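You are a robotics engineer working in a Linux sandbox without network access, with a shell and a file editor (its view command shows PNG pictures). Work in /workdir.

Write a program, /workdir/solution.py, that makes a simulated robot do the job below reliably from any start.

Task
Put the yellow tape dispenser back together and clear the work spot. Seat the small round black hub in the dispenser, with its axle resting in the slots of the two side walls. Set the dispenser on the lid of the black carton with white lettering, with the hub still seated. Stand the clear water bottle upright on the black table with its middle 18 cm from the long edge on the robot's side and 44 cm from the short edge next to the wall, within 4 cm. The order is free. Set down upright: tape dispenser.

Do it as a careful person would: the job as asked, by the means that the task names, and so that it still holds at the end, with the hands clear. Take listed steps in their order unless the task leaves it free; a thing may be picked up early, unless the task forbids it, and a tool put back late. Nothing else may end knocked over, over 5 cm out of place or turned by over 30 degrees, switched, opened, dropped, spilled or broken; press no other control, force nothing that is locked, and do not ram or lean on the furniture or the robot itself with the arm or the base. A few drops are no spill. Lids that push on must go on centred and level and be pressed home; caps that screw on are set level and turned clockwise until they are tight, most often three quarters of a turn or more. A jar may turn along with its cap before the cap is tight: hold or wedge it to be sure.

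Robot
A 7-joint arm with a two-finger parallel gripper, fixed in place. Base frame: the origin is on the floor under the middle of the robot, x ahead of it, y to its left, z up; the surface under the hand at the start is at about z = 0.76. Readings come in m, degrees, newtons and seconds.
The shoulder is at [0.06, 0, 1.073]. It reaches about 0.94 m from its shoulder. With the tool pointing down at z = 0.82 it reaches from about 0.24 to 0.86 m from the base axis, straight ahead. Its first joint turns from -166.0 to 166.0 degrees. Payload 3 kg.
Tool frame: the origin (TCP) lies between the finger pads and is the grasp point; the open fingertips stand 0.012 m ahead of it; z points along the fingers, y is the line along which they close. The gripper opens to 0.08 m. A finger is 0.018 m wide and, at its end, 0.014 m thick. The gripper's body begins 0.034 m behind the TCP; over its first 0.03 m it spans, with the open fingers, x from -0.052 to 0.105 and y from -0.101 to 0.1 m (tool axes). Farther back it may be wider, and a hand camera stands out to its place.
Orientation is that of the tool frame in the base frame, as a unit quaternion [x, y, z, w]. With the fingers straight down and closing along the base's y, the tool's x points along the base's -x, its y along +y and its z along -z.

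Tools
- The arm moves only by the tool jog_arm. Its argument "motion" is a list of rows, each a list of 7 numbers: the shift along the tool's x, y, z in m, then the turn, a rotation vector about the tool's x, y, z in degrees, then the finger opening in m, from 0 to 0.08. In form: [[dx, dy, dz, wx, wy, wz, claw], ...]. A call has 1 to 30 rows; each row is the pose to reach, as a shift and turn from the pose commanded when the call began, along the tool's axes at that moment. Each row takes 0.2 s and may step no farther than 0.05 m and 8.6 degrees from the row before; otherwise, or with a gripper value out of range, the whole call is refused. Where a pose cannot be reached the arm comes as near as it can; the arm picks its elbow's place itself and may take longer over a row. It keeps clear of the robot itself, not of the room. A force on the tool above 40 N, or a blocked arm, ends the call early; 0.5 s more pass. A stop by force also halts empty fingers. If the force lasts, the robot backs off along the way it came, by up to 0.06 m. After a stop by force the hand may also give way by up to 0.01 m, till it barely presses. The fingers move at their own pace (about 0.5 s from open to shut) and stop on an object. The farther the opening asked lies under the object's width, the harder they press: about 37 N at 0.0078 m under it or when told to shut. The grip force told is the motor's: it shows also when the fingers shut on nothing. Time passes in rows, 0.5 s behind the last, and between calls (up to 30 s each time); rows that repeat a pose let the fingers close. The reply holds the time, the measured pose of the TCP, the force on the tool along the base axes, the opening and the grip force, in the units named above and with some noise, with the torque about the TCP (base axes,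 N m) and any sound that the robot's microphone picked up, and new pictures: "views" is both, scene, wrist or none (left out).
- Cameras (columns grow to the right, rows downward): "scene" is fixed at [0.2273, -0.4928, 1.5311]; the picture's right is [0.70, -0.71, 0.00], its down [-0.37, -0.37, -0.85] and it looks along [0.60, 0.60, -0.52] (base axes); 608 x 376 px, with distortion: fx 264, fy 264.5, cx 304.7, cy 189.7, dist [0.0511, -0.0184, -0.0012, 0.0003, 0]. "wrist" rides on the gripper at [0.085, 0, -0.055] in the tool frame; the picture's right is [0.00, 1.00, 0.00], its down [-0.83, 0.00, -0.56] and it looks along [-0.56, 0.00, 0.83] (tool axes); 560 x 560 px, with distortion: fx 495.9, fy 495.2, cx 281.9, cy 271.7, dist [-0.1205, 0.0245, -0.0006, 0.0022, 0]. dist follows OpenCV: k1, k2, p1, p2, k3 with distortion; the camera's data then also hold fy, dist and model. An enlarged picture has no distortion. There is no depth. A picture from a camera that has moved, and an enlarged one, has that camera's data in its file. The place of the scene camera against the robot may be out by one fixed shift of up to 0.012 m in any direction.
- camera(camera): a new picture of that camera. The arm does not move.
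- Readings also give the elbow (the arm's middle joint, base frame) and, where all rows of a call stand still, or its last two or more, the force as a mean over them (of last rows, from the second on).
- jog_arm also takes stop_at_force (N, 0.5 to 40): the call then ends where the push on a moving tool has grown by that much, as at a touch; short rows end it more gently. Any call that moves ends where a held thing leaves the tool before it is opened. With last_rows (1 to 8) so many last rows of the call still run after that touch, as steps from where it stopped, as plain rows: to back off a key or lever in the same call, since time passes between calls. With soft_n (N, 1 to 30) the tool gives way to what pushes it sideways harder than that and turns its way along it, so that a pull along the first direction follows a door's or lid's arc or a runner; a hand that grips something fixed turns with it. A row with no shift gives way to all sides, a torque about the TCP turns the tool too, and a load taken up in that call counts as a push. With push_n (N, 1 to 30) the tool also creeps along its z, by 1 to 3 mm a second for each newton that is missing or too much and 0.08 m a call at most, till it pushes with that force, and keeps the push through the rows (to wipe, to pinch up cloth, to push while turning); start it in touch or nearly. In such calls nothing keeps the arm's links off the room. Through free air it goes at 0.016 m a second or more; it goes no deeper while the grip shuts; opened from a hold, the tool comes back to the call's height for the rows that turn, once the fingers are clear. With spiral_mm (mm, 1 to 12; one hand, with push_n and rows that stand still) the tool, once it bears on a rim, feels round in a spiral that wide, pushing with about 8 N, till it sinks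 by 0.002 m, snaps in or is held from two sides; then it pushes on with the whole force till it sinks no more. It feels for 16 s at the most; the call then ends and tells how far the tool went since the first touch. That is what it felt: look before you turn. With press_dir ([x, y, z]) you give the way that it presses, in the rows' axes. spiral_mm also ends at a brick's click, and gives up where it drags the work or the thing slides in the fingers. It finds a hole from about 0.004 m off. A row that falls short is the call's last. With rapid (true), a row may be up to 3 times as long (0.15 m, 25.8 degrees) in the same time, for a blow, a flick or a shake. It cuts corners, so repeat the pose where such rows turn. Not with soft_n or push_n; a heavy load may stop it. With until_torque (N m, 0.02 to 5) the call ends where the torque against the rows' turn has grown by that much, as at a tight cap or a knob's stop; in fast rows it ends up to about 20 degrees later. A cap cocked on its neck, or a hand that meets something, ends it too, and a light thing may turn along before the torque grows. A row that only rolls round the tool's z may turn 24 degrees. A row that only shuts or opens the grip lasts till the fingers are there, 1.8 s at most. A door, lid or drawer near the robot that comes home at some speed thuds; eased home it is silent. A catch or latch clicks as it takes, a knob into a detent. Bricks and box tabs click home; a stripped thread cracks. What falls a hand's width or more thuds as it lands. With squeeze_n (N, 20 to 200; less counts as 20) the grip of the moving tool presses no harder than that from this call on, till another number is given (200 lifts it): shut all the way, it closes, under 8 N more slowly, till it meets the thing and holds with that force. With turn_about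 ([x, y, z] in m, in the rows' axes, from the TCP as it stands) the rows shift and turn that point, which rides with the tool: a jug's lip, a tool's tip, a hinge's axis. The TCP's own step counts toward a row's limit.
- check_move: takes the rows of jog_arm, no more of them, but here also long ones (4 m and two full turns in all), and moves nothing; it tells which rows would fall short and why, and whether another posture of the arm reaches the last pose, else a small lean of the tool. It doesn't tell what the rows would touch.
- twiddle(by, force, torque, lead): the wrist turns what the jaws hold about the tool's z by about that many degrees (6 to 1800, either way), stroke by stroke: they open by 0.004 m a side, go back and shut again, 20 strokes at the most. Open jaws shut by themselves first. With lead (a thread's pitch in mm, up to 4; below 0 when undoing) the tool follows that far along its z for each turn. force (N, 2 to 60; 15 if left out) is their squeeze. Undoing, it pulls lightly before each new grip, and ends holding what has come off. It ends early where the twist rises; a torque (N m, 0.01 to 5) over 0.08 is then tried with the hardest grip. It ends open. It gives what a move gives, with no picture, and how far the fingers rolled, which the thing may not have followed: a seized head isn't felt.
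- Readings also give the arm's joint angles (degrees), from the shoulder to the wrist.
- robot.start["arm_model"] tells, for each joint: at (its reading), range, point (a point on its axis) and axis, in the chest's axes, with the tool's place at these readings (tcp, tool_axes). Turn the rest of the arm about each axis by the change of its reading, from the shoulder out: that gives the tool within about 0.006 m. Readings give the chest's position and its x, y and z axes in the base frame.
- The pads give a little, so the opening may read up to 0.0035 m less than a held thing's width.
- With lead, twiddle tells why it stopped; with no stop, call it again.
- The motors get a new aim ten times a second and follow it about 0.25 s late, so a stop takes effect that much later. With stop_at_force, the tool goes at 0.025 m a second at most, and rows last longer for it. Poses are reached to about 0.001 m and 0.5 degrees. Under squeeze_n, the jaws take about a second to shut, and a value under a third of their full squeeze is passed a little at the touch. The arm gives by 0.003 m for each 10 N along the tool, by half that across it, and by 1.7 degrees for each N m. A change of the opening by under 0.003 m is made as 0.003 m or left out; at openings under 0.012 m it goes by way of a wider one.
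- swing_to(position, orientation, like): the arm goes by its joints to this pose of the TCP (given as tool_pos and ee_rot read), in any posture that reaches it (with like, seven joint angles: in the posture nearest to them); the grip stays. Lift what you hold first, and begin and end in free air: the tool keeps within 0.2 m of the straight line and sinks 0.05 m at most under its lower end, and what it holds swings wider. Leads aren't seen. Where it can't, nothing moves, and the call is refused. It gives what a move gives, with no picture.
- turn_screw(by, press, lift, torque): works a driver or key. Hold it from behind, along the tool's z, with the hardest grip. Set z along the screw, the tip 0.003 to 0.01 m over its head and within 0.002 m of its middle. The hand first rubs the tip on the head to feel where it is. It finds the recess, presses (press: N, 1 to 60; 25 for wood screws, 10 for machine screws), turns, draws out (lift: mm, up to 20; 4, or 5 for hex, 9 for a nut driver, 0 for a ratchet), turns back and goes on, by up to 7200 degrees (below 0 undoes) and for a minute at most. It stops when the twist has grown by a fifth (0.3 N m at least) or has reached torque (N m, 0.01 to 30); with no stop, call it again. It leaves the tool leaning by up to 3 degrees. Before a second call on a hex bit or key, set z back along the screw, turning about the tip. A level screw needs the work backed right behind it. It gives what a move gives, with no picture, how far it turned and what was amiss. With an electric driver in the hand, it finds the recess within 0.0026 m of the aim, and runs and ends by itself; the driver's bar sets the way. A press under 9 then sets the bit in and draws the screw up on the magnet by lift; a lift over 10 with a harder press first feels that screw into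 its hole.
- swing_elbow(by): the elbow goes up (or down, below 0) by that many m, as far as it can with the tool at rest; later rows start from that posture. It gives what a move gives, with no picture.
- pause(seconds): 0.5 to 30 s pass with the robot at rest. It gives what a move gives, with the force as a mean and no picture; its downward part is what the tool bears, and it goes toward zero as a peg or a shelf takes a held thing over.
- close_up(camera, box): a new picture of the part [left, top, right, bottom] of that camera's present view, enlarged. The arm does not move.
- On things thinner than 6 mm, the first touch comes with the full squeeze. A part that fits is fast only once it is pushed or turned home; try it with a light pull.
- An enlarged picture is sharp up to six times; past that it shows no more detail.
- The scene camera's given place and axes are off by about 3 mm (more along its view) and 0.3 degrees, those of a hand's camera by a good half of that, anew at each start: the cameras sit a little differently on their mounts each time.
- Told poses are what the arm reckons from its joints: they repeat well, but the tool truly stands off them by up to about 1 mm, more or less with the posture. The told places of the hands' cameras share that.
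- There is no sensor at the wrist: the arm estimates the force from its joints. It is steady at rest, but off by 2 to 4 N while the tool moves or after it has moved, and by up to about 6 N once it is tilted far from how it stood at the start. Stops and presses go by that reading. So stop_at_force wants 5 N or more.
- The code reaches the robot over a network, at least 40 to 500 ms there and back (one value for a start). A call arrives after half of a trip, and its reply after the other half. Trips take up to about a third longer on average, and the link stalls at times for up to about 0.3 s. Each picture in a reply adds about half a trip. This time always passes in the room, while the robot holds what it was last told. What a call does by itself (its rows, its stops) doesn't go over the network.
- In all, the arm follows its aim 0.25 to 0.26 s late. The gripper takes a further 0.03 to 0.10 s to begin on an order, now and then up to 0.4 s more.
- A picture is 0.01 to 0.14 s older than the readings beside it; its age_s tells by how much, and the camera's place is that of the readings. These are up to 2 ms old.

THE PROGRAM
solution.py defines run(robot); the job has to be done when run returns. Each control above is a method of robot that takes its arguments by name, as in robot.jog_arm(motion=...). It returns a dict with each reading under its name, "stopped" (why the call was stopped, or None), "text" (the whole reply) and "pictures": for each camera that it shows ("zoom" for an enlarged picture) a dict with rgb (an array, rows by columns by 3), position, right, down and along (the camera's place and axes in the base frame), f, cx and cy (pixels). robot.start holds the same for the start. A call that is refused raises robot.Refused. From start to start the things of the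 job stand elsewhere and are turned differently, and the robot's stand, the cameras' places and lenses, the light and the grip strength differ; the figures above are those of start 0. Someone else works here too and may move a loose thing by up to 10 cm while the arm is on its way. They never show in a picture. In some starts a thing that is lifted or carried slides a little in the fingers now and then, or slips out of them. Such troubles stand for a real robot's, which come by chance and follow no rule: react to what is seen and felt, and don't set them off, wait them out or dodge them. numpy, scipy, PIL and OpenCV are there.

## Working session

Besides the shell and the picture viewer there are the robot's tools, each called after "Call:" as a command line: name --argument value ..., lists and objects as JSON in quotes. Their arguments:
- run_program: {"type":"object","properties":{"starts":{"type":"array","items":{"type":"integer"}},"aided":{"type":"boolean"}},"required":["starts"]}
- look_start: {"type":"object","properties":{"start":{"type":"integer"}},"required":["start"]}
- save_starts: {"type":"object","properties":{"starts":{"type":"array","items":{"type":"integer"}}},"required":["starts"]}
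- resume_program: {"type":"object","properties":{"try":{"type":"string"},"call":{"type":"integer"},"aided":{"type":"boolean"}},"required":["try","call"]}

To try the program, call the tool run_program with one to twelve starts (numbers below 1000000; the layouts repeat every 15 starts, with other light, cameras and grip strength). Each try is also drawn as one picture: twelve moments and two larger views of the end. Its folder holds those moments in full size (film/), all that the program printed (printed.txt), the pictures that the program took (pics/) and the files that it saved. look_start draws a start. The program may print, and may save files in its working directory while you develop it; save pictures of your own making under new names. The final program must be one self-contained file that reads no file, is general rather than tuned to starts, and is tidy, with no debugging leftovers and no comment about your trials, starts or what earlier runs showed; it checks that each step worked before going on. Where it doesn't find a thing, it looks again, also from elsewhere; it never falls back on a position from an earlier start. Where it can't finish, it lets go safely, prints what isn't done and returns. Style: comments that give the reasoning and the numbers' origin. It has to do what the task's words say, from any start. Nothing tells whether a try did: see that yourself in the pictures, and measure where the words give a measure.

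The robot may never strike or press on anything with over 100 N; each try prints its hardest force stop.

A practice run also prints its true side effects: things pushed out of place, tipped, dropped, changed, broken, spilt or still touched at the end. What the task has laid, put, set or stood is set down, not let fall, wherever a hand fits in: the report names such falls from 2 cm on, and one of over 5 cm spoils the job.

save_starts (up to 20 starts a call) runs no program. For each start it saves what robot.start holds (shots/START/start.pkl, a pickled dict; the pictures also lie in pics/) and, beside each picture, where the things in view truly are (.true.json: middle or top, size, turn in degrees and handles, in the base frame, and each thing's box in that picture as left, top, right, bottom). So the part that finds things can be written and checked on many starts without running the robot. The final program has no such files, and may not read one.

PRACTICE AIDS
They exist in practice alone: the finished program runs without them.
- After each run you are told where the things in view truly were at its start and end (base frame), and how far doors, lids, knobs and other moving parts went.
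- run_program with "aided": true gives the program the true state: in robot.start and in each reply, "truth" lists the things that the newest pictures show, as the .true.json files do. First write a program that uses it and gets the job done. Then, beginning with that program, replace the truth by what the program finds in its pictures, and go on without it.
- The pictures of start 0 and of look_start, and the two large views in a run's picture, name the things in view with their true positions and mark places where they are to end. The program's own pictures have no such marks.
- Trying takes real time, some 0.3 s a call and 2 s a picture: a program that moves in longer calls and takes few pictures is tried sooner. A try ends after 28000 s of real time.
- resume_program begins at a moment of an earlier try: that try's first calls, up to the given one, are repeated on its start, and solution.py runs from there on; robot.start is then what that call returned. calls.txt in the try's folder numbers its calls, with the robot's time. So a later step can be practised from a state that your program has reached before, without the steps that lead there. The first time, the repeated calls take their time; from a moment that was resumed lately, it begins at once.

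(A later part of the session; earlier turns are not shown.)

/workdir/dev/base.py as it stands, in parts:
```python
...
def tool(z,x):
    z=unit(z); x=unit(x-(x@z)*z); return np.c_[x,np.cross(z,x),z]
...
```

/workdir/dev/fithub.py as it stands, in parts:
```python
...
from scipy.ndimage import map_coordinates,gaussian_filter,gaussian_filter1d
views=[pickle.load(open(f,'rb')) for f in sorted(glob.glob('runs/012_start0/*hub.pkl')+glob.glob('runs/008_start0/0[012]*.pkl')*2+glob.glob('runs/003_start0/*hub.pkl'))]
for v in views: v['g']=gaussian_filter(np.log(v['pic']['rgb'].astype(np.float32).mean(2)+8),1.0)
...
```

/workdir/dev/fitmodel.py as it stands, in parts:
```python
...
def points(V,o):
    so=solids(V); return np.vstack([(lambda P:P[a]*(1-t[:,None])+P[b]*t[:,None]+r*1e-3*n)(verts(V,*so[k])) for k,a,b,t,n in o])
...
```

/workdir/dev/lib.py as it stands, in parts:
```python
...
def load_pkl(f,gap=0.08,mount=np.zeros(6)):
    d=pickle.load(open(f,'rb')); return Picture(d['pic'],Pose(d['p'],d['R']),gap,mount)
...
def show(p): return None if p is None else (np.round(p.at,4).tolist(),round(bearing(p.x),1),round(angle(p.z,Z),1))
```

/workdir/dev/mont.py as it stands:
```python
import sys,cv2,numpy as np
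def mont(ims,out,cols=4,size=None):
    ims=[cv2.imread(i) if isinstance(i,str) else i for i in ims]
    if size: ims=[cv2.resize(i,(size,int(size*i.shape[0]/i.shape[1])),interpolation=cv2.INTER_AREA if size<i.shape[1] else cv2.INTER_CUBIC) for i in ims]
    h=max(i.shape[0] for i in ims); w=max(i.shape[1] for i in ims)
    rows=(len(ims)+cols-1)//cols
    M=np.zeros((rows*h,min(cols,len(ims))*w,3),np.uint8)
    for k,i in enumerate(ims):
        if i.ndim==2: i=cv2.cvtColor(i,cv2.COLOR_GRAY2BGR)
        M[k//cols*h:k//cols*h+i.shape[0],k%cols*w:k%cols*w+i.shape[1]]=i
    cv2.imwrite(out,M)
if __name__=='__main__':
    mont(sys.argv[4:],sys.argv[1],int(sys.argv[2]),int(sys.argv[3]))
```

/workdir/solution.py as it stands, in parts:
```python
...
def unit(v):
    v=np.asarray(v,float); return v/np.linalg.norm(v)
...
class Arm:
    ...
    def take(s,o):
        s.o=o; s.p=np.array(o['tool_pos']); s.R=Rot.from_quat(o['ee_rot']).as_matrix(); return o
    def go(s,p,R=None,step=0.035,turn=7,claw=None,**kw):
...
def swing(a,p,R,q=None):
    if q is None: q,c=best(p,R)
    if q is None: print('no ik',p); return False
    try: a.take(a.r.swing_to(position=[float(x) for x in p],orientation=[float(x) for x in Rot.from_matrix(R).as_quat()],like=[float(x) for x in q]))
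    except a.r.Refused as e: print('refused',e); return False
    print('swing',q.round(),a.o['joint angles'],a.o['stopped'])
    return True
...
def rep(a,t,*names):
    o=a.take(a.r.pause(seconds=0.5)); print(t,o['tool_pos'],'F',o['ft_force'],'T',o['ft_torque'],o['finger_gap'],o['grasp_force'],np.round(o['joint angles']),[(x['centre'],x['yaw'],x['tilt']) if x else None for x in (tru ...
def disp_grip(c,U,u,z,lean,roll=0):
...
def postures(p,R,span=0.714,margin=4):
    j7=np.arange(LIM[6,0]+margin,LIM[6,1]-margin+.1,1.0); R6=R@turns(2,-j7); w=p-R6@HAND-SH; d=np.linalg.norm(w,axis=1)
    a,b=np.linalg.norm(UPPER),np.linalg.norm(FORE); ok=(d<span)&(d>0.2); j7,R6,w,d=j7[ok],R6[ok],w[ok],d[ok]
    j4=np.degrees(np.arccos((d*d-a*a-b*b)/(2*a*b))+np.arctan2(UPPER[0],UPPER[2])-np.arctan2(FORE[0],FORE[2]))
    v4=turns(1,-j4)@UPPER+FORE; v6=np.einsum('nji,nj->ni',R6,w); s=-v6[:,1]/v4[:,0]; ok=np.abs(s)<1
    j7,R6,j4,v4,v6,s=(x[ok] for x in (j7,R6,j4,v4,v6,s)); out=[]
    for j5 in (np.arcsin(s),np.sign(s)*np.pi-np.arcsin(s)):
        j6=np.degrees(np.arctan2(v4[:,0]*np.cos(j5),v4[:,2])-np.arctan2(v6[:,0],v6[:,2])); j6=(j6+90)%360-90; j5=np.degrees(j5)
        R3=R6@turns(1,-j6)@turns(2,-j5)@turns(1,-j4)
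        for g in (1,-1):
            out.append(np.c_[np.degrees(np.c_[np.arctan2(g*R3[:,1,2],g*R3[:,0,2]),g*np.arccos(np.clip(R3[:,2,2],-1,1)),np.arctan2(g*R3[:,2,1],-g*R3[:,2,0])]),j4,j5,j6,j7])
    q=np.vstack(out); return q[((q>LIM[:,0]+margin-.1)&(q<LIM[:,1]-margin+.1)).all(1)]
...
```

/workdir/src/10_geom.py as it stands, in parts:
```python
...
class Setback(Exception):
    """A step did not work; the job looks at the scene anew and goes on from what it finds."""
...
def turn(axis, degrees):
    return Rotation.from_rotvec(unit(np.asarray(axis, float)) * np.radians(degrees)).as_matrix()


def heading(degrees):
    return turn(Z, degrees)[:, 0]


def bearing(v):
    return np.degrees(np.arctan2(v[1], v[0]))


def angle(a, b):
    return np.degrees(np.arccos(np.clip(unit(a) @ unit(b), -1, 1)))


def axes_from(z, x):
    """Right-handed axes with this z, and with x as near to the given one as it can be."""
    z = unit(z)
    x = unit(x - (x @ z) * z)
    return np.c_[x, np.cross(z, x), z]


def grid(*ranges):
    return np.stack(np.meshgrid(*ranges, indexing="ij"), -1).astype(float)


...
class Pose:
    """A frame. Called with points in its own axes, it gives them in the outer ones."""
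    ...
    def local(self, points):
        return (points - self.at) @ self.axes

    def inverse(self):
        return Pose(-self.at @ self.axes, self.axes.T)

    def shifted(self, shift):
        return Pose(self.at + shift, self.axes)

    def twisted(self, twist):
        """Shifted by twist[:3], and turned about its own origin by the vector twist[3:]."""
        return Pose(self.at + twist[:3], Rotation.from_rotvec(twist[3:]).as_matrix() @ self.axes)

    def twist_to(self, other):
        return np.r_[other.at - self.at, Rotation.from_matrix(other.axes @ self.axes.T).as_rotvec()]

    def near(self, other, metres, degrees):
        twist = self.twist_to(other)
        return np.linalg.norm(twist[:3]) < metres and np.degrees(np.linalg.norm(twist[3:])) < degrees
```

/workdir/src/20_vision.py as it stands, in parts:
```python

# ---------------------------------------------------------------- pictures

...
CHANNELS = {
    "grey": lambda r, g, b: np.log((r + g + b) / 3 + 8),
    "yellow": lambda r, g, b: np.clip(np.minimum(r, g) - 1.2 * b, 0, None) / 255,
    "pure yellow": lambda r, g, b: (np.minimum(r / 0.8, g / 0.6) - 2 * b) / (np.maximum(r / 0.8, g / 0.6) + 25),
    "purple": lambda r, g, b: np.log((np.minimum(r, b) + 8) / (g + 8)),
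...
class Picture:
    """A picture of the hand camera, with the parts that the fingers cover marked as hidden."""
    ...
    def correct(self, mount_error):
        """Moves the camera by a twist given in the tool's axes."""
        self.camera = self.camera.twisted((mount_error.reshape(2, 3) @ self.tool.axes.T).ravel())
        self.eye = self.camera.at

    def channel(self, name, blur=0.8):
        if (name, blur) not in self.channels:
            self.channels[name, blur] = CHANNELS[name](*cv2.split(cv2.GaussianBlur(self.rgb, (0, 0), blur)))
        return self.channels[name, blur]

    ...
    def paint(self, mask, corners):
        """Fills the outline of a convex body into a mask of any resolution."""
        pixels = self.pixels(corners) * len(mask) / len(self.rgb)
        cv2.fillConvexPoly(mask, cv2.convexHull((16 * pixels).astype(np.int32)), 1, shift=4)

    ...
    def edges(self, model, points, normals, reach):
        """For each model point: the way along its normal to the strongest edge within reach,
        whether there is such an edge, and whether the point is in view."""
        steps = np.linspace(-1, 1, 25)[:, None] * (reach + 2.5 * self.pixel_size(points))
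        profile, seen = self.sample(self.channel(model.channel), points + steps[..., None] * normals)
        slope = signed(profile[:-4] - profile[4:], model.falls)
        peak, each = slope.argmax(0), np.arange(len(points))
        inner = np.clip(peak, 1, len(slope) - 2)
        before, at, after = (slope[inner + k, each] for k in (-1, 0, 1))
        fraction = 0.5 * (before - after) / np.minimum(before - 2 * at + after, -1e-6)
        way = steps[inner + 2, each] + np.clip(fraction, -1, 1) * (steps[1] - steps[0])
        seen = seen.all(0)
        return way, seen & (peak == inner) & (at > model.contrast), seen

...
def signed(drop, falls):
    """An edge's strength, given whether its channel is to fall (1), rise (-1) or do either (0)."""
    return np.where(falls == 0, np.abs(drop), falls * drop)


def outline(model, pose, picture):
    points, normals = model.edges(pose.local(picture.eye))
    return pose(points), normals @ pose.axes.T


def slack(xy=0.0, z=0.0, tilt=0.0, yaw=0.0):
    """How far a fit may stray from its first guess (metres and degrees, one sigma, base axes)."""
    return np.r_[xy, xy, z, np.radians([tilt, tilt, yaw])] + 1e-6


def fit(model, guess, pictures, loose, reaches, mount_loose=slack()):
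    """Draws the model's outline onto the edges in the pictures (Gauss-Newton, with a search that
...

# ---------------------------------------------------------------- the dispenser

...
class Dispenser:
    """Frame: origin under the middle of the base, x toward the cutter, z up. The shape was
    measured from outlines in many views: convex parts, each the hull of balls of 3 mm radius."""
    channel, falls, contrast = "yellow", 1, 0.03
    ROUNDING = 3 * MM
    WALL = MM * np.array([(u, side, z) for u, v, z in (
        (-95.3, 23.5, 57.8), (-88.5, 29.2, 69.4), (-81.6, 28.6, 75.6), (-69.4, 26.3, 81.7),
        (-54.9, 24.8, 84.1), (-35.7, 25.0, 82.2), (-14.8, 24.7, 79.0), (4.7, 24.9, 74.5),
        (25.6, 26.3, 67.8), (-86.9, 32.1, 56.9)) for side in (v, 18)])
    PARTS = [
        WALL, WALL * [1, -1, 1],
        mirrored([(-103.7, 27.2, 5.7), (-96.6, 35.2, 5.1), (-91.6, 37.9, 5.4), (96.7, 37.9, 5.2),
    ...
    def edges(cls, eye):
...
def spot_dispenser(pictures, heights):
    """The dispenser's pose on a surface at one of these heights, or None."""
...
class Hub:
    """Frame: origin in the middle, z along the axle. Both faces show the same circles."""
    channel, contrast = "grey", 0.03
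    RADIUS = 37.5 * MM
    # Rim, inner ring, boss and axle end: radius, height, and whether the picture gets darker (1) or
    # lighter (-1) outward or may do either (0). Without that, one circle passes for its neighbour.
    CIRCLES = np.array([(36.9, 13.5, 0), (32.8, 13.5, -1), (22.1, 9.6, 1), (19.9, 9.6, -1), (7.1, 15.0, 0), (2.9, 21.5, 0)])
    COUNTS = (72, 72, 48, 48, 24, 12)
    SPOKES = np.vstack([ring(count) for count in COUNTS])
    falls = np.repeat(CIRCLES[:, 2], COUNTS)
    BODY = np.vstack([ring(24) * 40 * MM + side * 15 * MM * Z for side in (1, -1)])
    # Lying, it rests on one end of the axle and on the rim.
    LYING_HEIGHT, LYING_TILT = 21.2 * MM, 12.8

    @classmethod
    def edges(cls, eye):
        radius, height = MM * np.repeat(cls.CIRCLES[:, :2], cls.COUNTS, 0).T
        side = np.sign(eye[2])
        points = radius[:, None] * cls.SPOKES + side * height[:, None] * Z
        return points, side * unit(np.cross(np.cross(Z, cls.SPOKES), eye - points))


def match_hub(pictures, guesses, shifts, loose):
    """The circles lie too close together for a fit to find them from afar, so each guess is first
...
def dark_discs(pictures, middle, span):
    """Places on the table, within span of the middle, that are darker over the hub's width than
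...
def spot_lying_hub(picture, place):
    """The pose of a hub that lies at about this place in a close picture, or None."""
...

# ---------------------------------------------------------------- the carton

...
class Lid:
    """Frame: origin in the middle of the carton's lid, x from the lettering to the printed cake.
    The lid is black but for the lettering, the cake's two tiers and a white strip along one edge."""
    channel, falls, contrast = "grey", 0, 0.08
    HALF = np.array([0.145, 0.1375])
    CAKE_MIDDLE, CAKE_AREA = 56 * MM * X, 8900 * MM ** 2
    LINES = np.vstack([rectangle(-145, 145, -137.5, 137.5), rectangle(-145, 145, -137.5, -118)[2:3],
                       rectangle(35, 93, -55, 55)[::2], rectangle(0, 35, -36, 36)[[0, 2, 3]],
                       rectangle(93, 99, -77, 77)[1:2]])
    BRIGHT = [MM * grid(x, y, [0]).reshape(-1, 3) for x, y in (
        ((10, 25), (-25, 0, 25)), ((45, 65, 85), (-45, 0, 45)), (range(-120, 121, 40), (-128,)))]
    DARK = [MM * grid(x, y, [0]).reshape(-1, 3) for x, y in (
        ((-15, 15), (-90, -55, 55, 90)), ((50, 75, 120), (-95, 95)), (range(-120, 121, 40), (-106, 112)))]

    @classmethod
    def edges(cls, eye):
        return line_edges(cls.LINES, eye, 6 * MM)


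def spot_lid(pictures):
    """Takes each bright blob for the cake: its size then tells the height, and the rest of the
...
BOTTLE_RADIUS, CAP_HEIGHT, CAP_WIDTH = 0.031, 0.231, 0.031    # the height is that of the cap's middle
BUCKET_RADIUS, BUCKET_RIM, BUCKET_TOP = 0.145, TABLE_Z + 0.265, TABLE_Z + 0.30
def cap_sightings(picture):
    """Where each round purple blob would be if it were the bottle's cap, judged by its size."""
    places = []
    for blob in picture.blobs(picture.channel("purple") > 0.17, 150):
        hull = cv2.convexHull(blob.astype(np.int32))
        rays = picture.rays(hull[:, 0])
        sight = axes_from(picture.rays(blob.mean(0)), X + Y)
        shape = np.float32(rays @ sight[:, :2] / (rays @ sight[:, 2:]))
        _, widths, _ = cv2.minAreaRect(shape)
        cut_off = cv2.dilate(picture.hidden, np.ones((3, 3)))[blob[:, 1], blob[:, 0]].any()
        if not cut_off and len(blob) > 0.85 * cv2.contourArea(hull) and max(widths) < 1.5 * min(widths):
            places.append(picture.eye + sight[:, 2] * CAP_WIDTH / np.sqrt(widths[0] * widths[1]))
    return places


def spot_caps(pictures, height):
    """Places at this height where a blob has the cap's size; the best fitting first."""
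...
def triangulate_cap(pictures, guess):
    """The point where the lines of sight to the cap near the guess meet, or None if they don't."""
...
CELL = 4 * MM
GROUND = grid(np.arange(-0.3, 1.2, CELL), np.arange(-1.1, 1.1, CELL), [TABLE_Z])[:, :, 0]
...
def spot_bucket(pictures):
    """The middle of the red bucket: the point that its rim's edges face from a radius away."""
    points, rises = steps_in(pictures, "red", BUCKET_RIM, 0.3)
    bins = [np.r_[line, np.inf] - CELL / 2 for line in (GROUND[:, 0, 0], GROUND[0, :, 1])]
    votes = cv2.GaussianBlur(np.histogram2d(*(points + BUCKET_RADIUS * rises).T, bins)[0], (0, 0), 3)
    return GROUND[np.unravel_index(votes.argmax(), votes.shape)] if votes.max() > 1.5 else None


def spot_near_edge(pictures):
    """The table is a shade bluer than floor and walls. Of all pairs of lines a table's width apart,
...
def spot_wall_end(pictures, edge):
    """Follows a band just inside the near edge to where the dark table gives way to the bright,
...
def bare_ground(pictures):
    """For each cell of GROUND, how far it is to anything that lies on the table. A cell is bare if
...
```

View /workdir/v/m.png

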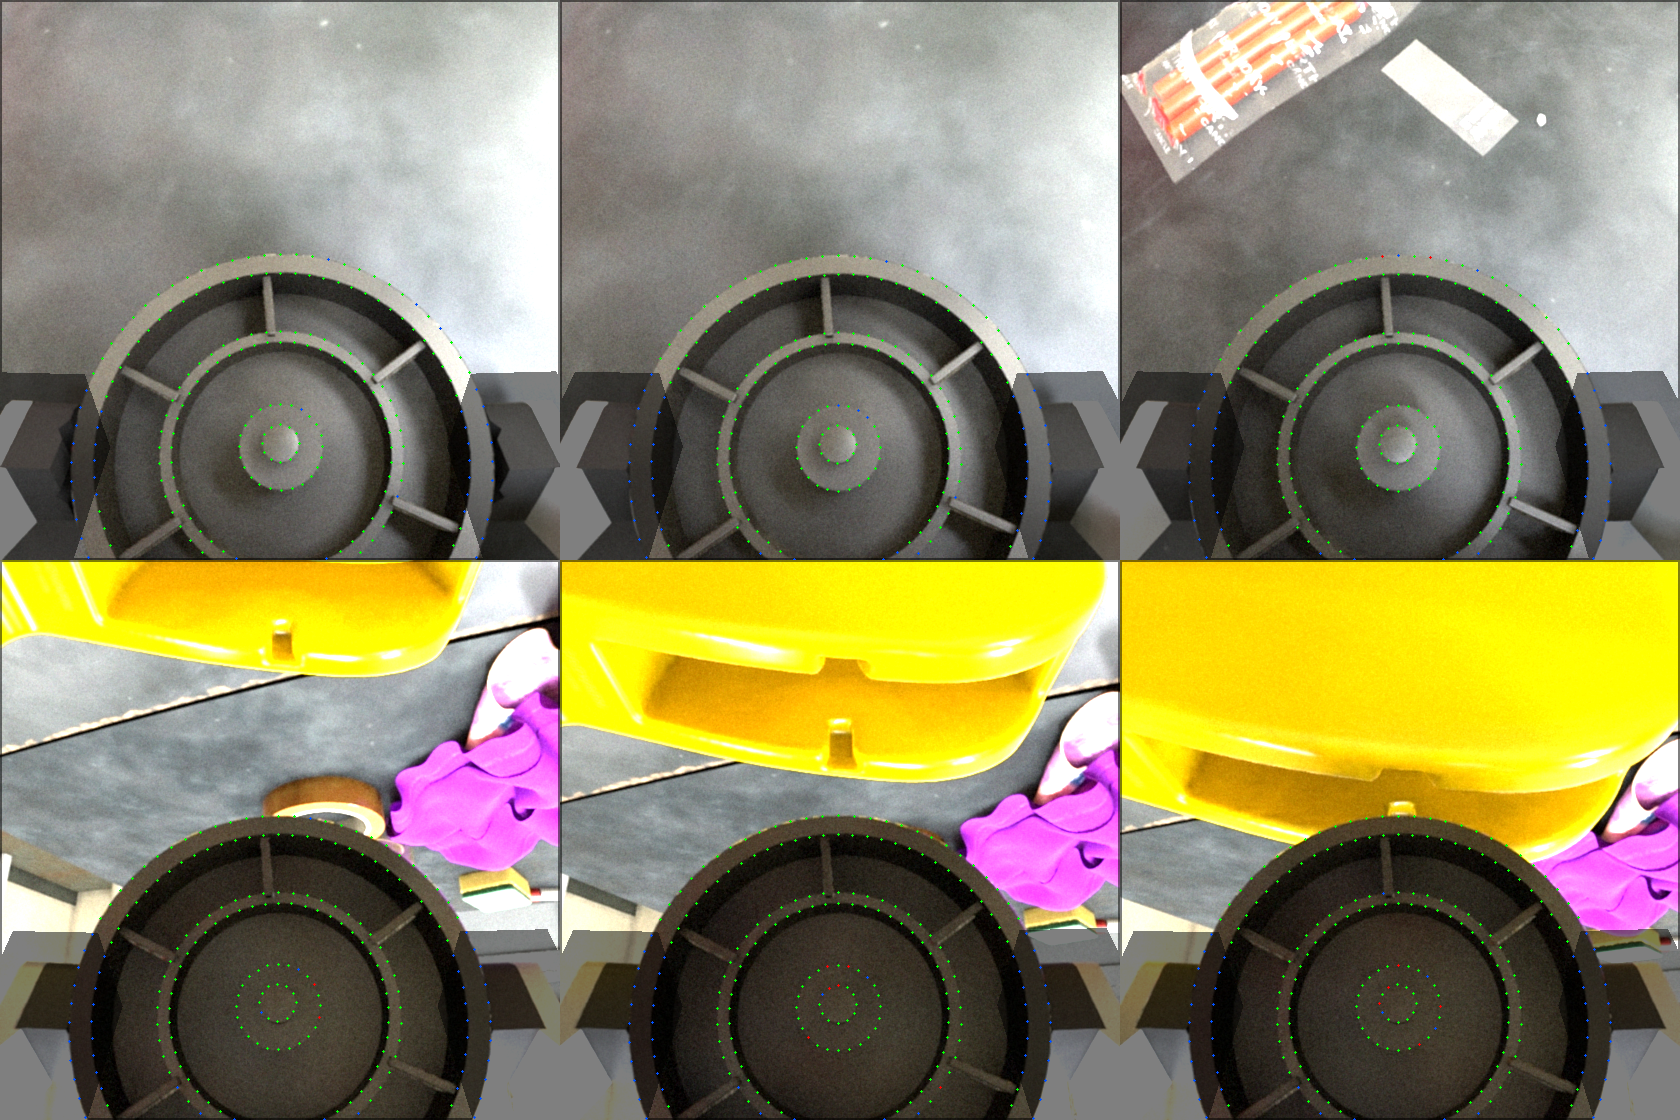

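```bash
cd /workdir && python3 - <<'E'
s=open('src/20_vision.py').read()
s=s.replace('''    "grey": lambda r, g, b: np.log((r + g + b) / 3 + 8),
    "yellow": lambda r, g, b: np.clip(np.minimum(r, g) - 1.2 * b, 0, None) / 255,
''','''    "light": lambda r, g, b: (r + g + b) / 3,
    "grey": lambda r, g, b: np.log((r + g + b) / 3 + 8),
    "yellow": lambda r, g, b: np.clip(np.minimum(r, g) - 1.2 * b, 0, None),
''')
s=s.replace("slope = signed(profile[:-4] - profile[4:], model.falls)","slope = signed(profile[:-4] - profile[4:], model.falls) / (profile.mean(0) + 8)")
s=s.replace('"yellow", 1, 0.03','"yellow", 1, 0.2').replace('channel, contrast = "grey", 0.03','channel, contrast = "light", 0.03').replace('"grey", 0, 0.08','"light", 0, 0.08')
open('src/20_vision.py','w').write(s)
E
cat > dev/t4.py <<'E'
from lib import *
np.set_printoptions(suppress=True,linewidth=200)
g=Pose([0.565,-0.065,0.7812],turn(heading(120),12.8))
for it in range(5):
    H=[load_pkl(f) for f in sorted(glob.glob('runs/012_start0/*hub.pkl')+glob.glob('runs/008_start0/0[012]*.pkl')*2)]
    P,sh,m=fit(Hub,g,H,slack(xy=.005,z=0.05*MM,tilt=3),(3,2,2,1.5,1.5,1,1,.6,.6,.6),slack(.003,.003,.3,.3)); print(show(P),sh,(m[:3]*1e3).round(2),np.degrees(m[3:]).round(2))
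    # joint step over circle sizes, pose and mount
    rows=[];ws=[];ways=[];cid=np.repeat(np.arange(6),Hub.COUNTS)
    for p in H:
        Q,N=outline(Hub,P,p); way,f,_=p.edges(Hub,Q,N,.6*MM); Nl=N@P.axes; C=np.zeros((len(Q),12)); C[np.arange(len(Q)),2*cid]=(Nl*Hub.SPOKES).sum(1); C[np.arange(len(Q)),2*cid+1]=Nl[:,2]
        rows.append(np.c_[C,N,np.cross(Q-P.at,N),-N@p.tool.axes,-np.cross(Q-p.eye,N)@p.tool.axes]); ways.append(way); ws.append(f/(1+(way/2e-4)**2)/(2e-4)**2)
    A=np.vstack(rows);w=np.concatenate(ws);b=np.concatenate(ways); sig=np.r_[[1e-3]*12,1e-3,1e-3,1e-7,.1,.1,1e-6,[2e-3]*3,[3e-3]*3]
    d=np.linalg.solve(A.T@(A*w[:,None])+np.diag(sig**-2.),A.T@(w*b)); Hub.CIRCLES[:,:2]+=d[:12].reshape(6,2)*1e3; print(Hub.CIRCLES[:,:2].round(2).tolist(),np.median(abs(b[w>0]))*1e3)
for f in sorted(glob.glob('runs/008_start0/0[0-7]*.pkl')):
    p=load_pkl(f,0.08 if 'at' in f or 'pre' in f else 0.074,m); t=time.time()
    if 'pre' in f or 'at' in f:
        H,s,_=fit(Hub,P,[p],slack(.005,.005,4,4),(1.5,1,.6,.6)); print(f[-11:],'vs table',((H.at-P.at)@p.tool.axes*1e3).round(2),round(angle(H.z,P.z),2))
        if 'pre' in f: continue
    guesses=[p.tool@Pose([0,0,.006],axes_from(np.sin(np.radians(a))*X-np.cos(np.radians(a))*Z,Y)) for a in range(38,80,5)]
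    sh=(MM*grid(np.arange(-12,13,1.5),[0],np.arange(-12,13,1.5)).reshape(-1,3))@p.tool.axes.T
    H,s=match_hub([p],guesses,sh,slack(.005,.005,4,4)); h=p.tool.inverse()@H
    Q,N=outline(Hub,H,p); way,fd,_=p.edges(Hub,Q,N,.6*MM)
    print(f[-11:],(h.at*1e3).round(2),np.degrees([np.arctan2(h.z[0],-h.z[2]),np.arcsin(h.z[1])]).round(2),round(s,2),[round(float(np.median(way[fd&(cid==k)]))*1e3,2) for k in range(6)])
E
python3 dev/t4.py
```

```text
([0.565, -0.0656, 0.7814], np.float64(-0.6), np.float64(12.8)) 0.9492890995260663 [-2.08  1.34  0.73] [-0.09  0.17  0.49]
[[36.9, 13.6], [32.89, 13.62], [22.11, 9.67], [19.94, 9.64], [7.08, 15.16], [2.86, 21.65]] 0.1174879547166802
([0.565, -0.0656, 0.7814], np.float64(-0.6), np.float64(12.8)) 0.9488151658767773 [-1.83  1.33  0.61] [-0.09  0.12  0.48]
[[36.9, 13.67], [32.93, 13.69], [22.11, 9.72], [19.95, 9.68], [7.08, 15.26], [2.85, 21.74]] 0.10464352687348681
([0.565, -0.0656, 0.7814], np.float64(-0.6), np.float64(12.8)) 0.9485781990521327 [-1.73  1.31  0.55] [-0.09  0.1   0.47]
[[36.9, 13.71], [32.94, 13.74], [22.11, 9.75], [19.96, 9.72], [7.08, 15.32], [2.84, 21.8]] 0.10323643145693398
([0.565, -0.0656, 0.7813], np.float64(-0.6), np.float64(12.8)) 0.9488151658767773 [-1.69  1.31  0.53] [-0.09  0.1   0.47]
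[[36.9, 13.75], [32.94, 13.78], [22.12, 9.78], [19.96, 9.75], [7.08, 15.36], [2.84, 21.84]] 0.10222001813040935
([0.565, -0.0656, 0.7813], np.float64(-0.6), np.float64(12.8)) 0.9485781990521327 [-1.66  1.3   0.52] [-0.09  0.09  0.46]
[[36.9, 13.77], [32.94, 13.81], [22.12, 9.81], [19.96, 9.77], [7.07, 15.39], [2.84, 21.86]] 0.10181774976108601
/00_pre.pkl vs table [-0.24 -0.07  0.36] 0.4
/01_pre.pkl vs table [ 0.24 -0.11  0.02] 0.36
0/02_at.pkl vs table [ 0.01  0.03 -0.19] 0.26
0/02_at.pkl [-0.23  0.88  4.76] [57.66  0.02] 0.98 [-0.01, 0.03, -0.04, 0.0, -0.02, 0.01]
03_held.pkl [-0.74  0.38  4.66] [57.95  0.03] 0.98 [-0.04, 0.02, -0.04, -0.01, -0.01, -0.0]
04_held.pkl [-0.47  0.15  4.35] [57.82 -0.1 ] 0.98 [0.11, 0.0, -0.04, -0.01, -0.04, -0.01]
05_over.pkl [-1.73  0.09  5.27] [58.71  0.06] 0.97 [0.03, 0.03, -0.08, -0.01, 0.05, 0.13]
06_over.pkl [-1.85  0.13  5.13] [57.92  0.34] 0.98 [-0.04, 0.06, -0.06, 0.01, -0.02, -0.06]
07_over.pkl [-1.83 -0.05  5.28] [58.03  0.1 ] 0.95 [-0.03, 0.06, -0.06, 0.0, -0.01, 0.04]
```

```bash
cd /workdir && cat > dev/t5.py <<'E'
from lib import *
for f in sorted(glob.glob('runs/008_start0/0[0-7]*.pkl')):
    p=load_pkl(f); print(f[-11:],(p.tool.local(p.eye)*1e3).round(2))
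E
python3 dev/t5.py; head -c 1500 runs/008_start0/printed.txt
```

```text
/00_pre.pkl [ 85.39  -0.16 -56.37]
/01_pre.pkl [ 85.96  -0.18 -56.15]
0/02_at.pkl [ 85.52   0.21 -56.08]
03_held.pkl [ 85.17   0.14 -56.1 ]
04_held.pkl [ 85.42  -0.11 -56.38]
05_over.pkl [ 8.420e+01 -1.000e-02 -5.531e+01]
06_over.pkl [ 8.408e+01  7.000e-02 -5.566e+01]
07_over.pkl [ 8.415e+01 -6.000e-02 -5.539e+01]
swing [ -8.  45.   1.  76.  -1.  59. -88.] [-8.5, 45.4, 1.6, 75.3, -1.4, 59.7, -87.7] None
  settle [-0.1 -0.3  0.5] [-0.04 -0.48 -0.08]
  settle [-0.4 -0.1  0.3] [ 0.03  0.32 -0.08]
  settle [ 0.2  0.2 -0.5] [-0.03 -0.32  0.24]
lifted [0.795, -0.0948, 0.8528] F [-1.4, 0.3, -10.3] T [-0.18, -0.07, -0.12] 0.063 37.0 [ -9.  49.   2.  76.  -2.  55. -87.] [([0.795, -0.095, 0.839], 171.0, 0)]
carried [0.5809, -0.27, 0.8546] F [-0.2, 0.0, -10.1] T [-0.06, -0.05, -0.01] 0.063 36.9 [ -41.   26.   14.  120.  -10.   36. -181.] [([0.581, -0.27, 0.841], -110.0, 1)]
stopped in row 9: the force on the tool changed by as much as was asked; the commanded pose now lies on the row's line, as far along as the tool got
down [0.5799, -0.27, 0.8247] F [-2.1, -0.7, -7.2] T [0.06, -0.16, -0.11] 0.063 37.0 [ -40.   29.   13.  119.  -12.   34. -179.] [([0.58, -0.27, 0.811], -110.0, 0)]
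{'name': 'tape dispenser', 'centre': [0.58, -0.27, 0.811], 'size': [0.081, 0.207, 0.102], 'yaw': -110.0, 'tilt': 0, 'foot_top_z': [0.76, 0.861]}
swing [-24.  13.   1. 137.  70.  50.  48.] [-24.2, 13.2, 1.4, 136.9, 69.8, 49.8, 47.9] None
  settle [0.3 0.5 0.6] [ 0.17 -0.2  -0.24]
  settle [-0.2 -0.1 -0.7] [-0.21  0.3  -0.25]
  settle [-0.3 -1.1  0.5] [ 0.12 -0.05  0.08]
None
  settle [ 0.1 -1.   1. ] [-0.46 -0.18 -0.03]
  settle [-0.2  0.6 -0.2] [ 0.04  0.2  -0.01]
  settle [-0.2  0.7 -0.2] [ 0.04  0.2  -0.01]
at hub [0.5626, -0.0681, 0.7849] F [-5.0, -1.9, 0.6] T [-0.08, -0.53, -0.27] 0.0799 0.0 [-22.  28.   5. 131.  81
```

```bash
cd /workdir && python3 - <<'E'
s=open('src/20_vision.py').read()
s=s.replace("np.array([(36.9, 13.5, 0), (32.8, 13.5, -1), (22.1, 9.6, 1), (19.9, 9.6, -1), (7.1, 15.0, 0), (2.9, 21.5, 0)])","np.array([(36.9, 13.45, 0), (32.95, 13.45, -1), (22.1, 9.45, 1), (19.95, 9.45, -1),\n                        (7.1, 15.05, 0), (2.85, 21.5, 0)])")
open('src/20_vision.py','w').write(s)
E
cat > src/30_arm.py <<'E'

# ---------------------------------------------------------------- the arm's reach and room

# Links and joint ranges, from robot.start["arm_model"]. The joints turn about z, y, z, y, z, y, z.
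SHOULDER = np.array([0.06, 0, 1.073])
UPPER_ARM, FOREARM, HAND = np.array([[0.0825, 0, 0.316], [-0.0825, 0, 0.384], [-0.088, 0, 0.207]])
LOWEST, HIGHEST = np.array([[-164, -99, -164, 6, -164, -33, -209], [164, 99, 164, 174, 164, 179, 119]])
LONGEST_SPAN = 0.714    # shoulder to wrist, 5 mm short of the straight arm
FOLDED = np.array([-20, 0, 95, 0, 117])     # joints 2 to 6 with the hand high above the table
CAMERA = Pose([0.085, 0, -0.055], axes_from(np.array([-0.564, 0, 0.826]), Y))
OPEN = 0.08
# Balls (x, y, z, radius) that cover fingers, body, camera and flange, in the tool frame.
HAND_BALLS = MM * np.array(
    [(0, y, 0, 13) for y in (-47, 47)] + [(0, y, -22, 15) for y in (-54, 54)]
    + [(0, y, -64, 34) for y in (-74, -37, 0, 37, 74)] + [(0, y, -92, 36) for y in (-60, 60)]
    + [(-40, 0, -58, 26), (90, 0, -62, 30), (0, 0, -125, 55), (0, 0, -175, 58), (0, 0, -225, 62)])
NO_LOAD = np.zeros((0, 4))


def joint_turns(axis, degrees):
    cos, sin = np.cos(np.radians(degrees)), np.sin(np.radians(degrees))
    i, j = (axis + 1) % 3, (axis + 2) % 3
    turns = np.zeros(np.shape(degrees) + (3, 3))
    turns[..., axis, axis], turns[..., i, i], turns[..., j, j] = 1, cos, cos
    turns[..., j, i], turns[..., i, j] = sin, -sin
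    return turns


def forward(joints):
    """Elbow, wrist, tool point and tool axes for one set of joint angles or many."""
    j1, j2, j3, j4, j5, j6, j7 = np.transpose(joints)
    upper = joint_turns(2, j1) @ joint_turns(1, j2) @ joint_turns(2, j3)
    fore = upper @ joint_turns(1, j4)
    hand = fore @ joint_turns(2, j5) @ joint_turns(1, j6)
    elbow = SHOULDER + upper @ UPPER_ARM
    wrist = elbow + fore @ FOREARM
    return elbow, wrist, wrist + hand @ HAND, hand @ joint_turns(2, j7)


def postures(tool):
    """All sets of joint angles that give this tool pose. With the last joint chosen, the wrist's
    place is fixed; its distance gives the elbow's angle, and the rest follows in closed form."""
    j7 = np.arange(LOWEST[6] + 5, HIGHEST[6] - 4, 1.5)
    hand = tool.axes @ joint_turns(2, -j7)
    to_wrist = tool.at - hand @ HAND - SHOULDER
    span = np.linalg.norm(to_wrist, axis=1)
    a, b = np.linalg.norm(UPPER_ARM), np.linalg.norm(FOREARM)
    j4 = np.degrees(np.arccos(np.clip((span ** 2 - a * a - b * b) / (2 * a * b), -1, 1))
                    + np.arctan2(UPPER_ARM[0], UPPER_ARM[2]) - np.arctan2(FOREARM[0], FOREARM[2]))
    in_fore = joint_turns(1, -j4) @ UPPER_ARM + FOREARM
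    in_hand = np.einsum("nji,nj->ni", hand, to_wrist)
    sine = -in_hand[:, 1] / in_fore[:, 0]
    possible = (span < LONGEST_SPAN) & (span > 0.22) & (np.abs(sine) < 1)
    j7, j4, hand, in_fore, in_hand, sine = (v[possible] for v in (j7, j4, hand, in_fore, in_hand, sine))
    found = []
    for j5 in (np.arcsin(sine), np.copysign(np.pi, sine) - np.arcsin(sine)):
        j6 = np.arctan2(in_fore[:, 0] * np.cos(j5), in_fore[:, 2]) - np.arctan2(in_hand[:, 0], in_hand[:, 2])
        j5, j6 = np.degrees(j5), (np.degrees(j6) + 90) % 360 - 90
        upper = hand @ joint_turns(1, -j6) @ joint_turns(2, -j5) @ joint_turns(1, -j4)
        for side in (1, -1):
            shoulder = np.degrees([np.arctan2(side * upper[:, 1, 2], side * upper[:, 0, 2]),
                                   side * np.arccos(np.clip(upper[:, 2, 2], -1, 1)),
                                   np.arctan2(side * upper[:, 2, 1], -side * upper[:, 2, 0])])
            found.append(np.c_[shoulder.T, j4, j5, j6, j7])
    found = np.vstack(found)
    # Leaning far back, the upper arm would meet the camera pole on the stand.
    return found[((found > LOWEST + 4) & (found < HIGHEST - 4)).all(1) & (found[:, 1] > -50)]


def strain(joints):
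    """How awkward postures are: twisted, near a joint's stop, stretched or with the wrist folded over."""
    room = np.minimum(joints - LOWEST, HIGHEST - joints)
    return ((joints[:, 2] / 60) ** 2 + (joints[:, 4] / 90) ** 2 + (np.clip(20 - room, 0, None) ** 2).sum(1) / 200
            + (np.clip(55 - joints[:, 3], 0, None) / 18) ** 2 + np.clip(15 - joints[:, 5], 0, None) / 15)


class Room:
    """What the arm keeps clear of: upright blocks with rounded corners, by name."""

    def __init__(self):
        self.blocks = {}
        self.put("table", Pose(TABLE_Z * Z), half=(9, 9))

    def put(self, name, top, half=(0, 0), radius=0.0):
        self.blocks[name] = top, np.array(half), radius

    def distance(self, points, skip=()):
        least = np.full(points.shape[:-1], np.inf)
        for name, (top, half, radius) in self.blocks.items():
            if name not in skip:
                local = top.local(points)
                out = np.abs(local[..., :2]) - half
                side = np.linalg.norm(np.maximum(out, 0), axis=-1) + np.minimum(out.max(-1), 0) - radius
                least = np.minimum(least, np.hypot(np.maximum(side, 0), np.maximum(local[..., 2], 0))
                                   + np.minimum(np.maximum(side, local[..., 2]), 0))
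        return least

    def clearance(self, joints, skip=(), load=NO_LOAD):
        """The least gap between the room and the arm with its load, for each posture."""
        elbow, wrist, tool, axes = forward(np.atleast_2d(joints))
        balls = np.vstack([HAND_BALLS, load])
        hand = tool[:, None] + balls[:, :3] @ axes.swapaxes(1, 2)
        forearm = elbow[:, None] + np.linspace(0, 1, 6)[:, None] * (wrist - elbow)[:, None]
        return np.minimum((self.distance(hand, skip) - balls[:, 3]).min(1),
                          (self.distance(forearm, skip) - (0.10, 0.10, 0.085, 0.085, 0.09, 0.085)).min(1))

    def reach(self, tool, skip=(), load=NO_LOAD, near=None):
        """The easiest clear posture for a tool pose and its cost; (None, inf) if there is none."""
        joints = postures(tool)
        cost = strain(joints) + (0 if near is None else (((joints - near) / 25) ** 2).sum(1))
        best = np.argsort(cost)[:60]
        gap = self.clearance(joints[best], skip, load)
        cost = np.where(gap > 0, cost[best] + np.clip(0.025 - gap, 0, None) * 60, np.inf)
        if not np.isfinite(cost).any():
            return None, np.inf
        return joints[best[cost.argmin()]], cost.min()

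    def follow(self, path, skip=(), load=NO_LOAD, joints=None):
        """The worst cost along a path of tool poses that the arm takes without changing posture."""
        worst = 0
        for tool in path:
            before = joints
            joints, cost = self.reach(tool, skip, load, before)
            if joints is None or (before is not None and np.abs(joints - before).max() > 40):
                return np.inf
            worst = max(worst, strain(joints[None])[0])
        return worst


def between(start, end, metres, degrees):
    """Poses on the straight way to the end, no farther apart than this."""
    twist = start.twist_to(end)
    count = int(np.ceil(max(np.linalg.norm(twist[:3]) / metres, np.degrees(np.linalg.norm(twist[3:])) / degrees, 1)))
    return [start.twisted(twist * k / count) for k in range(1, count + 1)]


def view_of(target, azimuth, tilt, distance):
    """The tool pose that makes the camera look at the target, tilted so far from straight down."""
    sight = np.sin(np.radians(tilt)) * heading(azimuth) - np.cos(np.radians(tilt)) * Z
    return Pose(target - distance * sight, axes_from(sight, heading(azimuth + 90))) @ CAMERA.inverse()


class Arm:
    """The robot's calls, in terms of poses in the base frame."""

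    def __init__(self, robot, room):
        self.robot, self.room = robot, room
        self.opening, self.mount_error = OPEN, np.zeros(6)
        self.load, self.load_width = NO_LOAD, None
        self.note(robot.start)

    def note(self, reply):
        self.tool = Pose(reply["tool_pos"], Rotation.from_quat(reply["ee_rot"]).as_matrix())
        self.joints, self.gap = np.array(reply["joint angles"], float), reply["finger_gap"]
        self.force = np.array(reply["ft_force"], float)
        if self.load_width and self.gap < 0.6 * self.load_width:
            self.load, self.load_width = NO_LOAD, None
            raise Setback("what was held has slipped out of the fingers")
        return reply

    def rest(self):
        """The arm trails its aim, and creeps the last millimetre only after a call has ended."""
        self.note(self.robot.pause(seconds=0.5))

    def look(self):
        self.rest()
        reply = self.note(self.robot.camera(camera="wrist"))
        return Picture(reply["pictures"]["wrist"], self.tool, self.gap, self.mount_error)

    def jog(self, poses, openings=None, **options):
        """One row for each pose; tells whether the motion was stopped."""
        openings = [self.opening] * len(poses) if openings is None else openings
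        for first in range(0, len(poses), 30):
            rows = []
            for pose, self.opening in zip(poses[first:first + 30], openings[first:]):
                step = self.tool.inverse() @ pose
                rows.append([*step.at.tolist(), *Rotation.from_matrix(step.axes).as_rotvec(degrees=True).tolist(),
                             float(self.opening)])
            if self.note(self.robot.jog_arm(motion=rows, **options))["stopped"]:
                return True
        return False

    def glide(self, *poses, step=0.025):
        """Straight through the poses, in free air."""
        path = [pose for start, end in zip((self.tool, *poses), poses) for pose in between(start, end, step, 7)]
        if self.jog(path) or not self.tool.near(poses[-1], 0.012, 4):
            self.rest()
            raise Setback("the arm did not get where it was sent")

    def settle(self, pose):
        self.glide(pose)
        for _ in range(3):
            self.rest()
            if self.tool.near(pose, 0.4 * MM, 0.4):
                break
            self.jog([pose])

    def feel(self, pose, force, step=4 * MM):
        """Slowly toward the pose; tells whether something was touched on the way."""
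        touched = self.jog(between(self.tool, pose, step, 2), stop_at_force=force)
        self.rest()
        return touched

    def spread(self, opening):
        self.load, self.load_width = NO_LOAD, None
        self.jog([self.tool] * 3, [opening] * 3)

    def clasp(self, squeeze, narrowest, widest):
        """Shuts the fingers, and checks by the gap that they hold what they were meant to."""
        self.jog([self.tool] * 6, [0] * 6, squeeze_n=squeeze)
        self.rest()
        if not narrowest < self.gap < widest:
            raise Setback(f"the fingers closed to {self.gap / MM:.0f} mm")
        self.load_width = self.gap

    def swing(self, joints):
        """In short legs, so that the robot's own path stays the one that was checked."""
        start = self.joints
        legs = int(np.ceil(np.abs((joints - start) / (50, 35, 50, 40, 70, 50, 110)).max()))
        for leg in range(1, legs + 1):
            aim = start + (joints - start) * leg / legs
            _, _, at, axes = forward(aim)
            try:
                stopped = self.note(self.robot.swing_to(
                    position=at.tolist(), orientation=Rotation.from_matrix(axes).as_quat().tolist(),
                    like=aim.tolist()))["stopped"]
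            except self.robot.Refused as refusal:
                raise Setback(f"a swing was refused: {refusal}") from None
            if stopped:
                raise Setback(f"a swing was stopped: {stopped}")

    def travel(self, tool, joints=None):
        """By the joints to a tool pose, folding the arm on the way as far as the room asks for."""
        if joints is None:
            joints, _ = self.room.reach(tool, load=self.load)
        if joints is None:
            raise Setback("no clear posture reaches the pose")
        ends = np.array([self.joints, joints])
        folded = np.c_[ends[:, 0], [FOLDED] * 2, ends[:, 6]]
        wanted = min(0.03, *self.room.clearance(ends, load=self.load) - 3 * MM)
        routes = []
        for shares in sorted(grid(*[(0, 0.3, 0.6, 1)] * 2).reshape(-1, 2), key=sum):
            route = [ends[0], *(ends + shares[:, None] * (folded - ends)), ends[1]]
            samples = np.vstack([np.linspace(a, b, 25) for a, b in zip(route, route[1:])])
            routes.append((self.room.clearance(samples, load=self.load).min(), route))
            if routes[-1][0] >= wanted:
                break
        gap, route = max(routes, key=lambda pair: pair[0])
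        if gap < min(wanted, 0):
            raise Setback("no clear way leads to the pose")
        for before, aim in zip(route, route[1:]):
            if np.abs(aim - before).max() > 0.5:
                self.swing(aim)

    def view(self, target, distance, azimuth=None, tilt=25):
        """A picture of the target from as near to the wished place as the arm comes easily."""
        azimuth = bearing(target - SHOULDER) if azimuth is None else azimuth
        best = (np.inf, None, None)
        changes = [(abs(a) / 15 + abs(t) / 10 + (d - 1) * 8, a, t, d)
                   for a in (0, 20, -20, 45, -45, 75, -75) for t in (0, 12, 24, -12) for d in (1, 1.2, 1.5, 2)]
        for change, a, t, d in sorted(changes):
            if change < best[0]:
                tool = view_of(target, azimuth + a, tilt + t, distance * d)
                joints, cost = self.room.reach(tool, load=self.load)
                if cost + change < best[0]:
                    best = cost + change, tool, joints
        if best[1] is None:
            raise Setback("the camera can't be brought to look there")
        self.travel(*best[1:])
        return self.look()

E
cat > src/40_job.py <<'E'

# ---------------------------------------------------------------- grips and carries

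def width_grip(lean, roll):
    """The tool in the dispenser's frame, across both walls over its centre of weight, the camera
    over the hub's end. The gripper's body clears walls and cutter from -20 to 28 degrees of lean."""
    return Pose(63 * MM * Z, turn(X, roll) @ turn(Y, lean) @ axes_from(-Z, -X))


def wall_grip(side, lean, camera):
    """The tool in the dispenser's frame, pinching one wall of the empty well."""
    return Pose(MM * np.array([-3, 22 * side, 72]), turn(Y, lean) @ axes_from(-Z, camera * X))


def tipped(side, degrees):
    """The dispenser's pose in its own frame after tipping about one long edge of its foot."""
    edge = Pose(41 * MM * side * Y)
    return edge @ Pose(np.zeros(3), turn(X, -side * degrees)) @ edge.inverse()


# The hub is taken across its diameter, 58 degrees off its axle: steep enough to clear the table
# when it lies, and upright enough to clear the walls when it is seated. This is the hub in the tool.
HUB_IN_HAND = Pose(6 * MM * Z, axes_from(turn(Y, 180 - 58) @ Z, Y))
HUB_BALL = MM * np.array([(0, 0, 6, 44)])


def insertion(dispenser, side, held=HUB_IN_HAND):
    """The tool pose that puts the held hub on its seat, with the hand on that side of the dispenser."""
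    axle = side * dispenser.y
    seated = Pose(dispenser(Dispenser.SEAT), axes_from(axle, np.cross(axle, Z) * -1))
    return seated @ Pose(held.at, axes_from(held.z, Y)).inverse()


def backed(tool, distance):
    return tool.shifted(-distance * tool.z)


def balls_in_hand(grip, balls):
    return np.c_[grip.local(balls[:, :3]), balls[:, 3]]


DISPENSER_BALLS = MM * np.array([(u, 0, 42, 50) for u in (-65, -20, 20, 65)])
BOTTLE_BALLS = MM * np.array([(0, 0, z, 38) for z in (34, 80, 125, 170)])


def carry_paths(start, goal, height):
    """Ways for an upright thing from above start to above goal at this height: straight or bowed,
    turning the short or the long way round, the plainest first."""
    short = (bearing(goal.x) - bearing(start.x) + 180) % 360 - 180
    way = (goal.at - start.at) * [1, 1, 0]
    for bow in (0, 0.07, -0.07, 0.14, -0.14):
        for yaw in (short, short - np.copysign(360, short)):
            shares = np.linspace(0, 1, 2 + int(max(np.linalg.norm(way) / 0.06, abs(yaw) / 15)))
            yield [Pose(np.r_[start.at[:2], height] + share * way
                        + bow * np.sin(np.pi * share) * np.cross(Z, unit(way)),
                        turn(Z, bearing(start.x) + share * yaw)) for share in shares]


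def margin_on(lid, dispenser):
    """How far the dispenser's foot stays inside the lid's edges."""
    return (Lid.HALF - np.abs(lid.local(dispenser(Dispenser.FOOT))[:, :2])).min()


# ---------------------------------------------------------------- the job

class Job:
    def __init__(self, robot):
        self.room = Room()
        self.arm = Arm(robot, self.room)
        self.overview = []
        self.edge = self.bottle_goal = self.lid = self.bare = None
        self.dispenser = self.hub = self.bottle = None      # as last seen
        self.calibrated = self.hub_tried = False
        self.put_back = None        # returns what the hand holds to where it came from
        self.done = set()

    # ------------------------------------------------------------ looking

    def sweep(self, tilt, spot=lambda pictures: None, turned=0):
        """Pictures from high up, round the robot, until spot finds something in them."""
        azimuths = np.arange(-70, 71, 35) + turned
        pictures = []
        for azimuth in azimuths if self.arm.joints[0] < 0 else azimuths[::-1]:
            eye = np.r_[SHOULDER[:2], 1.43] + 0.29 * heading(azimuth)
            self.arm.travel(view_of(eye, azimuth, tilt, 0))
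            pictures.append(self.arm.look())
            found = spot(pictures[-1:])
            if found is not None:
                return found
        self.overview = pictures if tilt < 30 else self.overview

    def search(self, what, spot, tilts=(22, 45)):
        """Looks all round, then again from in between."""
        for turned in (0, -17):
            for tilt in tilts:
                found = self.sweep(tilt, spot, turned)
                if found is not None:
                    return found
        raise Setback(f"{what} is not to be seen")

    def survey(self):
        """Finds the table's edges, the wall, the bucket and the carton, and roughly the loose things."""
        for turned in (0, -17):
            self.sweep(22, turned=turned)
            self.edge = spot_near_edge(self.overview)
            end = self.edge and spot_wall_end(self.overview, self.edge)
            if end:
                break
        else:
            raise Setback("the table's edges are not to be seen")
        side = np.sign(end)
        self.room.put("wall", self.edge @ Pose([0, end + side * 1.05, 3]), half=(9, 1))
        bucket = spot_bucket(self.overview)
        if bucket is not None:
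            self.room.put("bucket", Pose(np.r_[bucket[:2], BUCKET_RIM + 0.015]), radius=BUCKET_RADIUS + 0.005)
            self.room.put("knob", Pose(np.r_[bucket[:2], BUCKET_TOP]), radius=0.03)
        # The bucket hides most of the short edge, so its corner is measured from above.
        corner = self.arm.view(self.edge([0, end - side * 0.06, 0]), 0.65, bearing(side * self.edge.y), 15)
        end = spot_wall_end([corner], self.edge) or end
        self.bottle_goal = self.edge([BOTTLE_GOAL[0], end - side * BOTTLE_GOAL[1], 0])
        self.bare = bare_ground(self.overview)
        self.keep_dispenser(spot_dispenser(self.overview, [TABLE_Z]))
        for cap in spot_caps(self.overview, TABLE_Z + CAP_HEIGHT)[:1]:
            self.keep_bottle(cap)
        self.find_lid()

    def keep_dispenser(self, pose):
        self.dispenser = pose
        if pose is not None:
            self.room.put("dispenser", pose.shifted(0.11 * Z), half=(0.106, 0.041))
        return pose

    def keep_hub(self, pose):
        self.hub = pose
        self.room.put("hub", Pose(pose.at + 0.03 * Z), radius=0.04)
        return pose

    def keep_bottle(self, cap):
        self.bottle = cap
        self.room.put("bottle", Pose(cap + 0.008 * Z), radius=BOTTLE_RADIUS)
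        return cap

    def find_lid(self):
        for _ in range(2):
            rough = self.lid or self.search("the carton", spot_lid, (45, 22))
            self.room.put("carton", rough, half=Lid.HALF)
            self.lid = spot_lid([self.arm.view(rough.at, 0.45, tilt=45)])
            if self.lid:
                self.room.put("carton", self.lid, half=Lid.HALF)
                return self.lid
        raise Setback("the carton's lid is not recognised")

    def surfaces(self):
        return [TABLE_Z, self.lid.at[2]]

    def find_dispenser(self):
        for _ in range(2):
            rough = self.dispenser or self.search("the dispenser", lambda new: spot_dispenser(new, self.surfaces()))
            self.keep_dispenser(rough)
            picture = self.arm.view(rough(Dispenser.MIDDLE), 0.36, tilt=30)
            if self.keep_dispenser(spot_dispenser([picture], self.surfaces())):
                return self.dispenser
        raise Setback("the dispenser is not recognised")

    def on_table(self, points, margin):
        across = self.edge.local(points)[..., 0]
        return (across > margin) & (across < TABLE_WIDTH - margin)

    def find_hub(self):
        """Looks closely where the hub was, then at the dark discs on the table."""
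        def places():
            if self.hub is not None:
                yield self.hub.at
            for turned in (None, 0, -17):
                if turned is not None:
                    self.sweep(22, turned=turned)
                discs = dark_discs(self.overview, SHOULDER + 0.3 * self.edge.x, 0.85)
                yield from discs[self.on_table(discs, 0.02) & (np.linalg.norm(discs - SHOULDER, axis=1) < 0.97)][:3]

        for place in places():
            picture = self.arm.view(place, 0.3, tilt=15)
            for disc in dark_discs([picture], place, 0.2)[:3]:
                hub = spot_lying_hub(picture, disc)
                if hub:
                    return self.keep_hub(hub)
        raise Setback("the hub is not to be seen")

    def calibrate(self):
        """The camera sits a few millimetres off its told place, more than the hub's play in the
        fingers or in the slots. Seen from four sides, the hub's sharp circles tell by how much."""
        hub = self.find_hub()
        outward = bearing(hub.at - SHOULDER)
        pictures = [self.arm.view(hub.at, distance, outward + azimuth, tilt)
                    for azimuth, tilt, distance in ((-60, 35, 0.2), (20, 10, 0.18), (100, 35, 0.24), (175, 20, 0.18))]
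        singles = [spot_lying_hub(picture, hub.at) for picture in pictures]
        if not all(singles):
            raise Setback("the hub is no longer where it was")
        # The single fits differ by the mount's error; solving for it first brings all circles within reach.
        rows = np.vstack([np.c_[np.eye(3), -picture.tool.axes] for picture in pictures])
        first = np.linalg.lstsq(np.vstack([rows, 0.1 * np.eye(6)[3:]]),
                                np.r_[np.ravel([single.at for single in singles]), np.zeros(3)], rcond=None)[0]
        for picture in pictures:
            picture.correct(np.r_[first[3:], 0, 0, 0])
        guess = Pose(np.r_[first[:2], TABLE_Z + Hub.LYING_HEIGHT], singles[0].axes)
        hub, share, mount = fit(Hub, guess, pictures, slack(xy=5 * MM, z=0.05 * MM, tilt=3),
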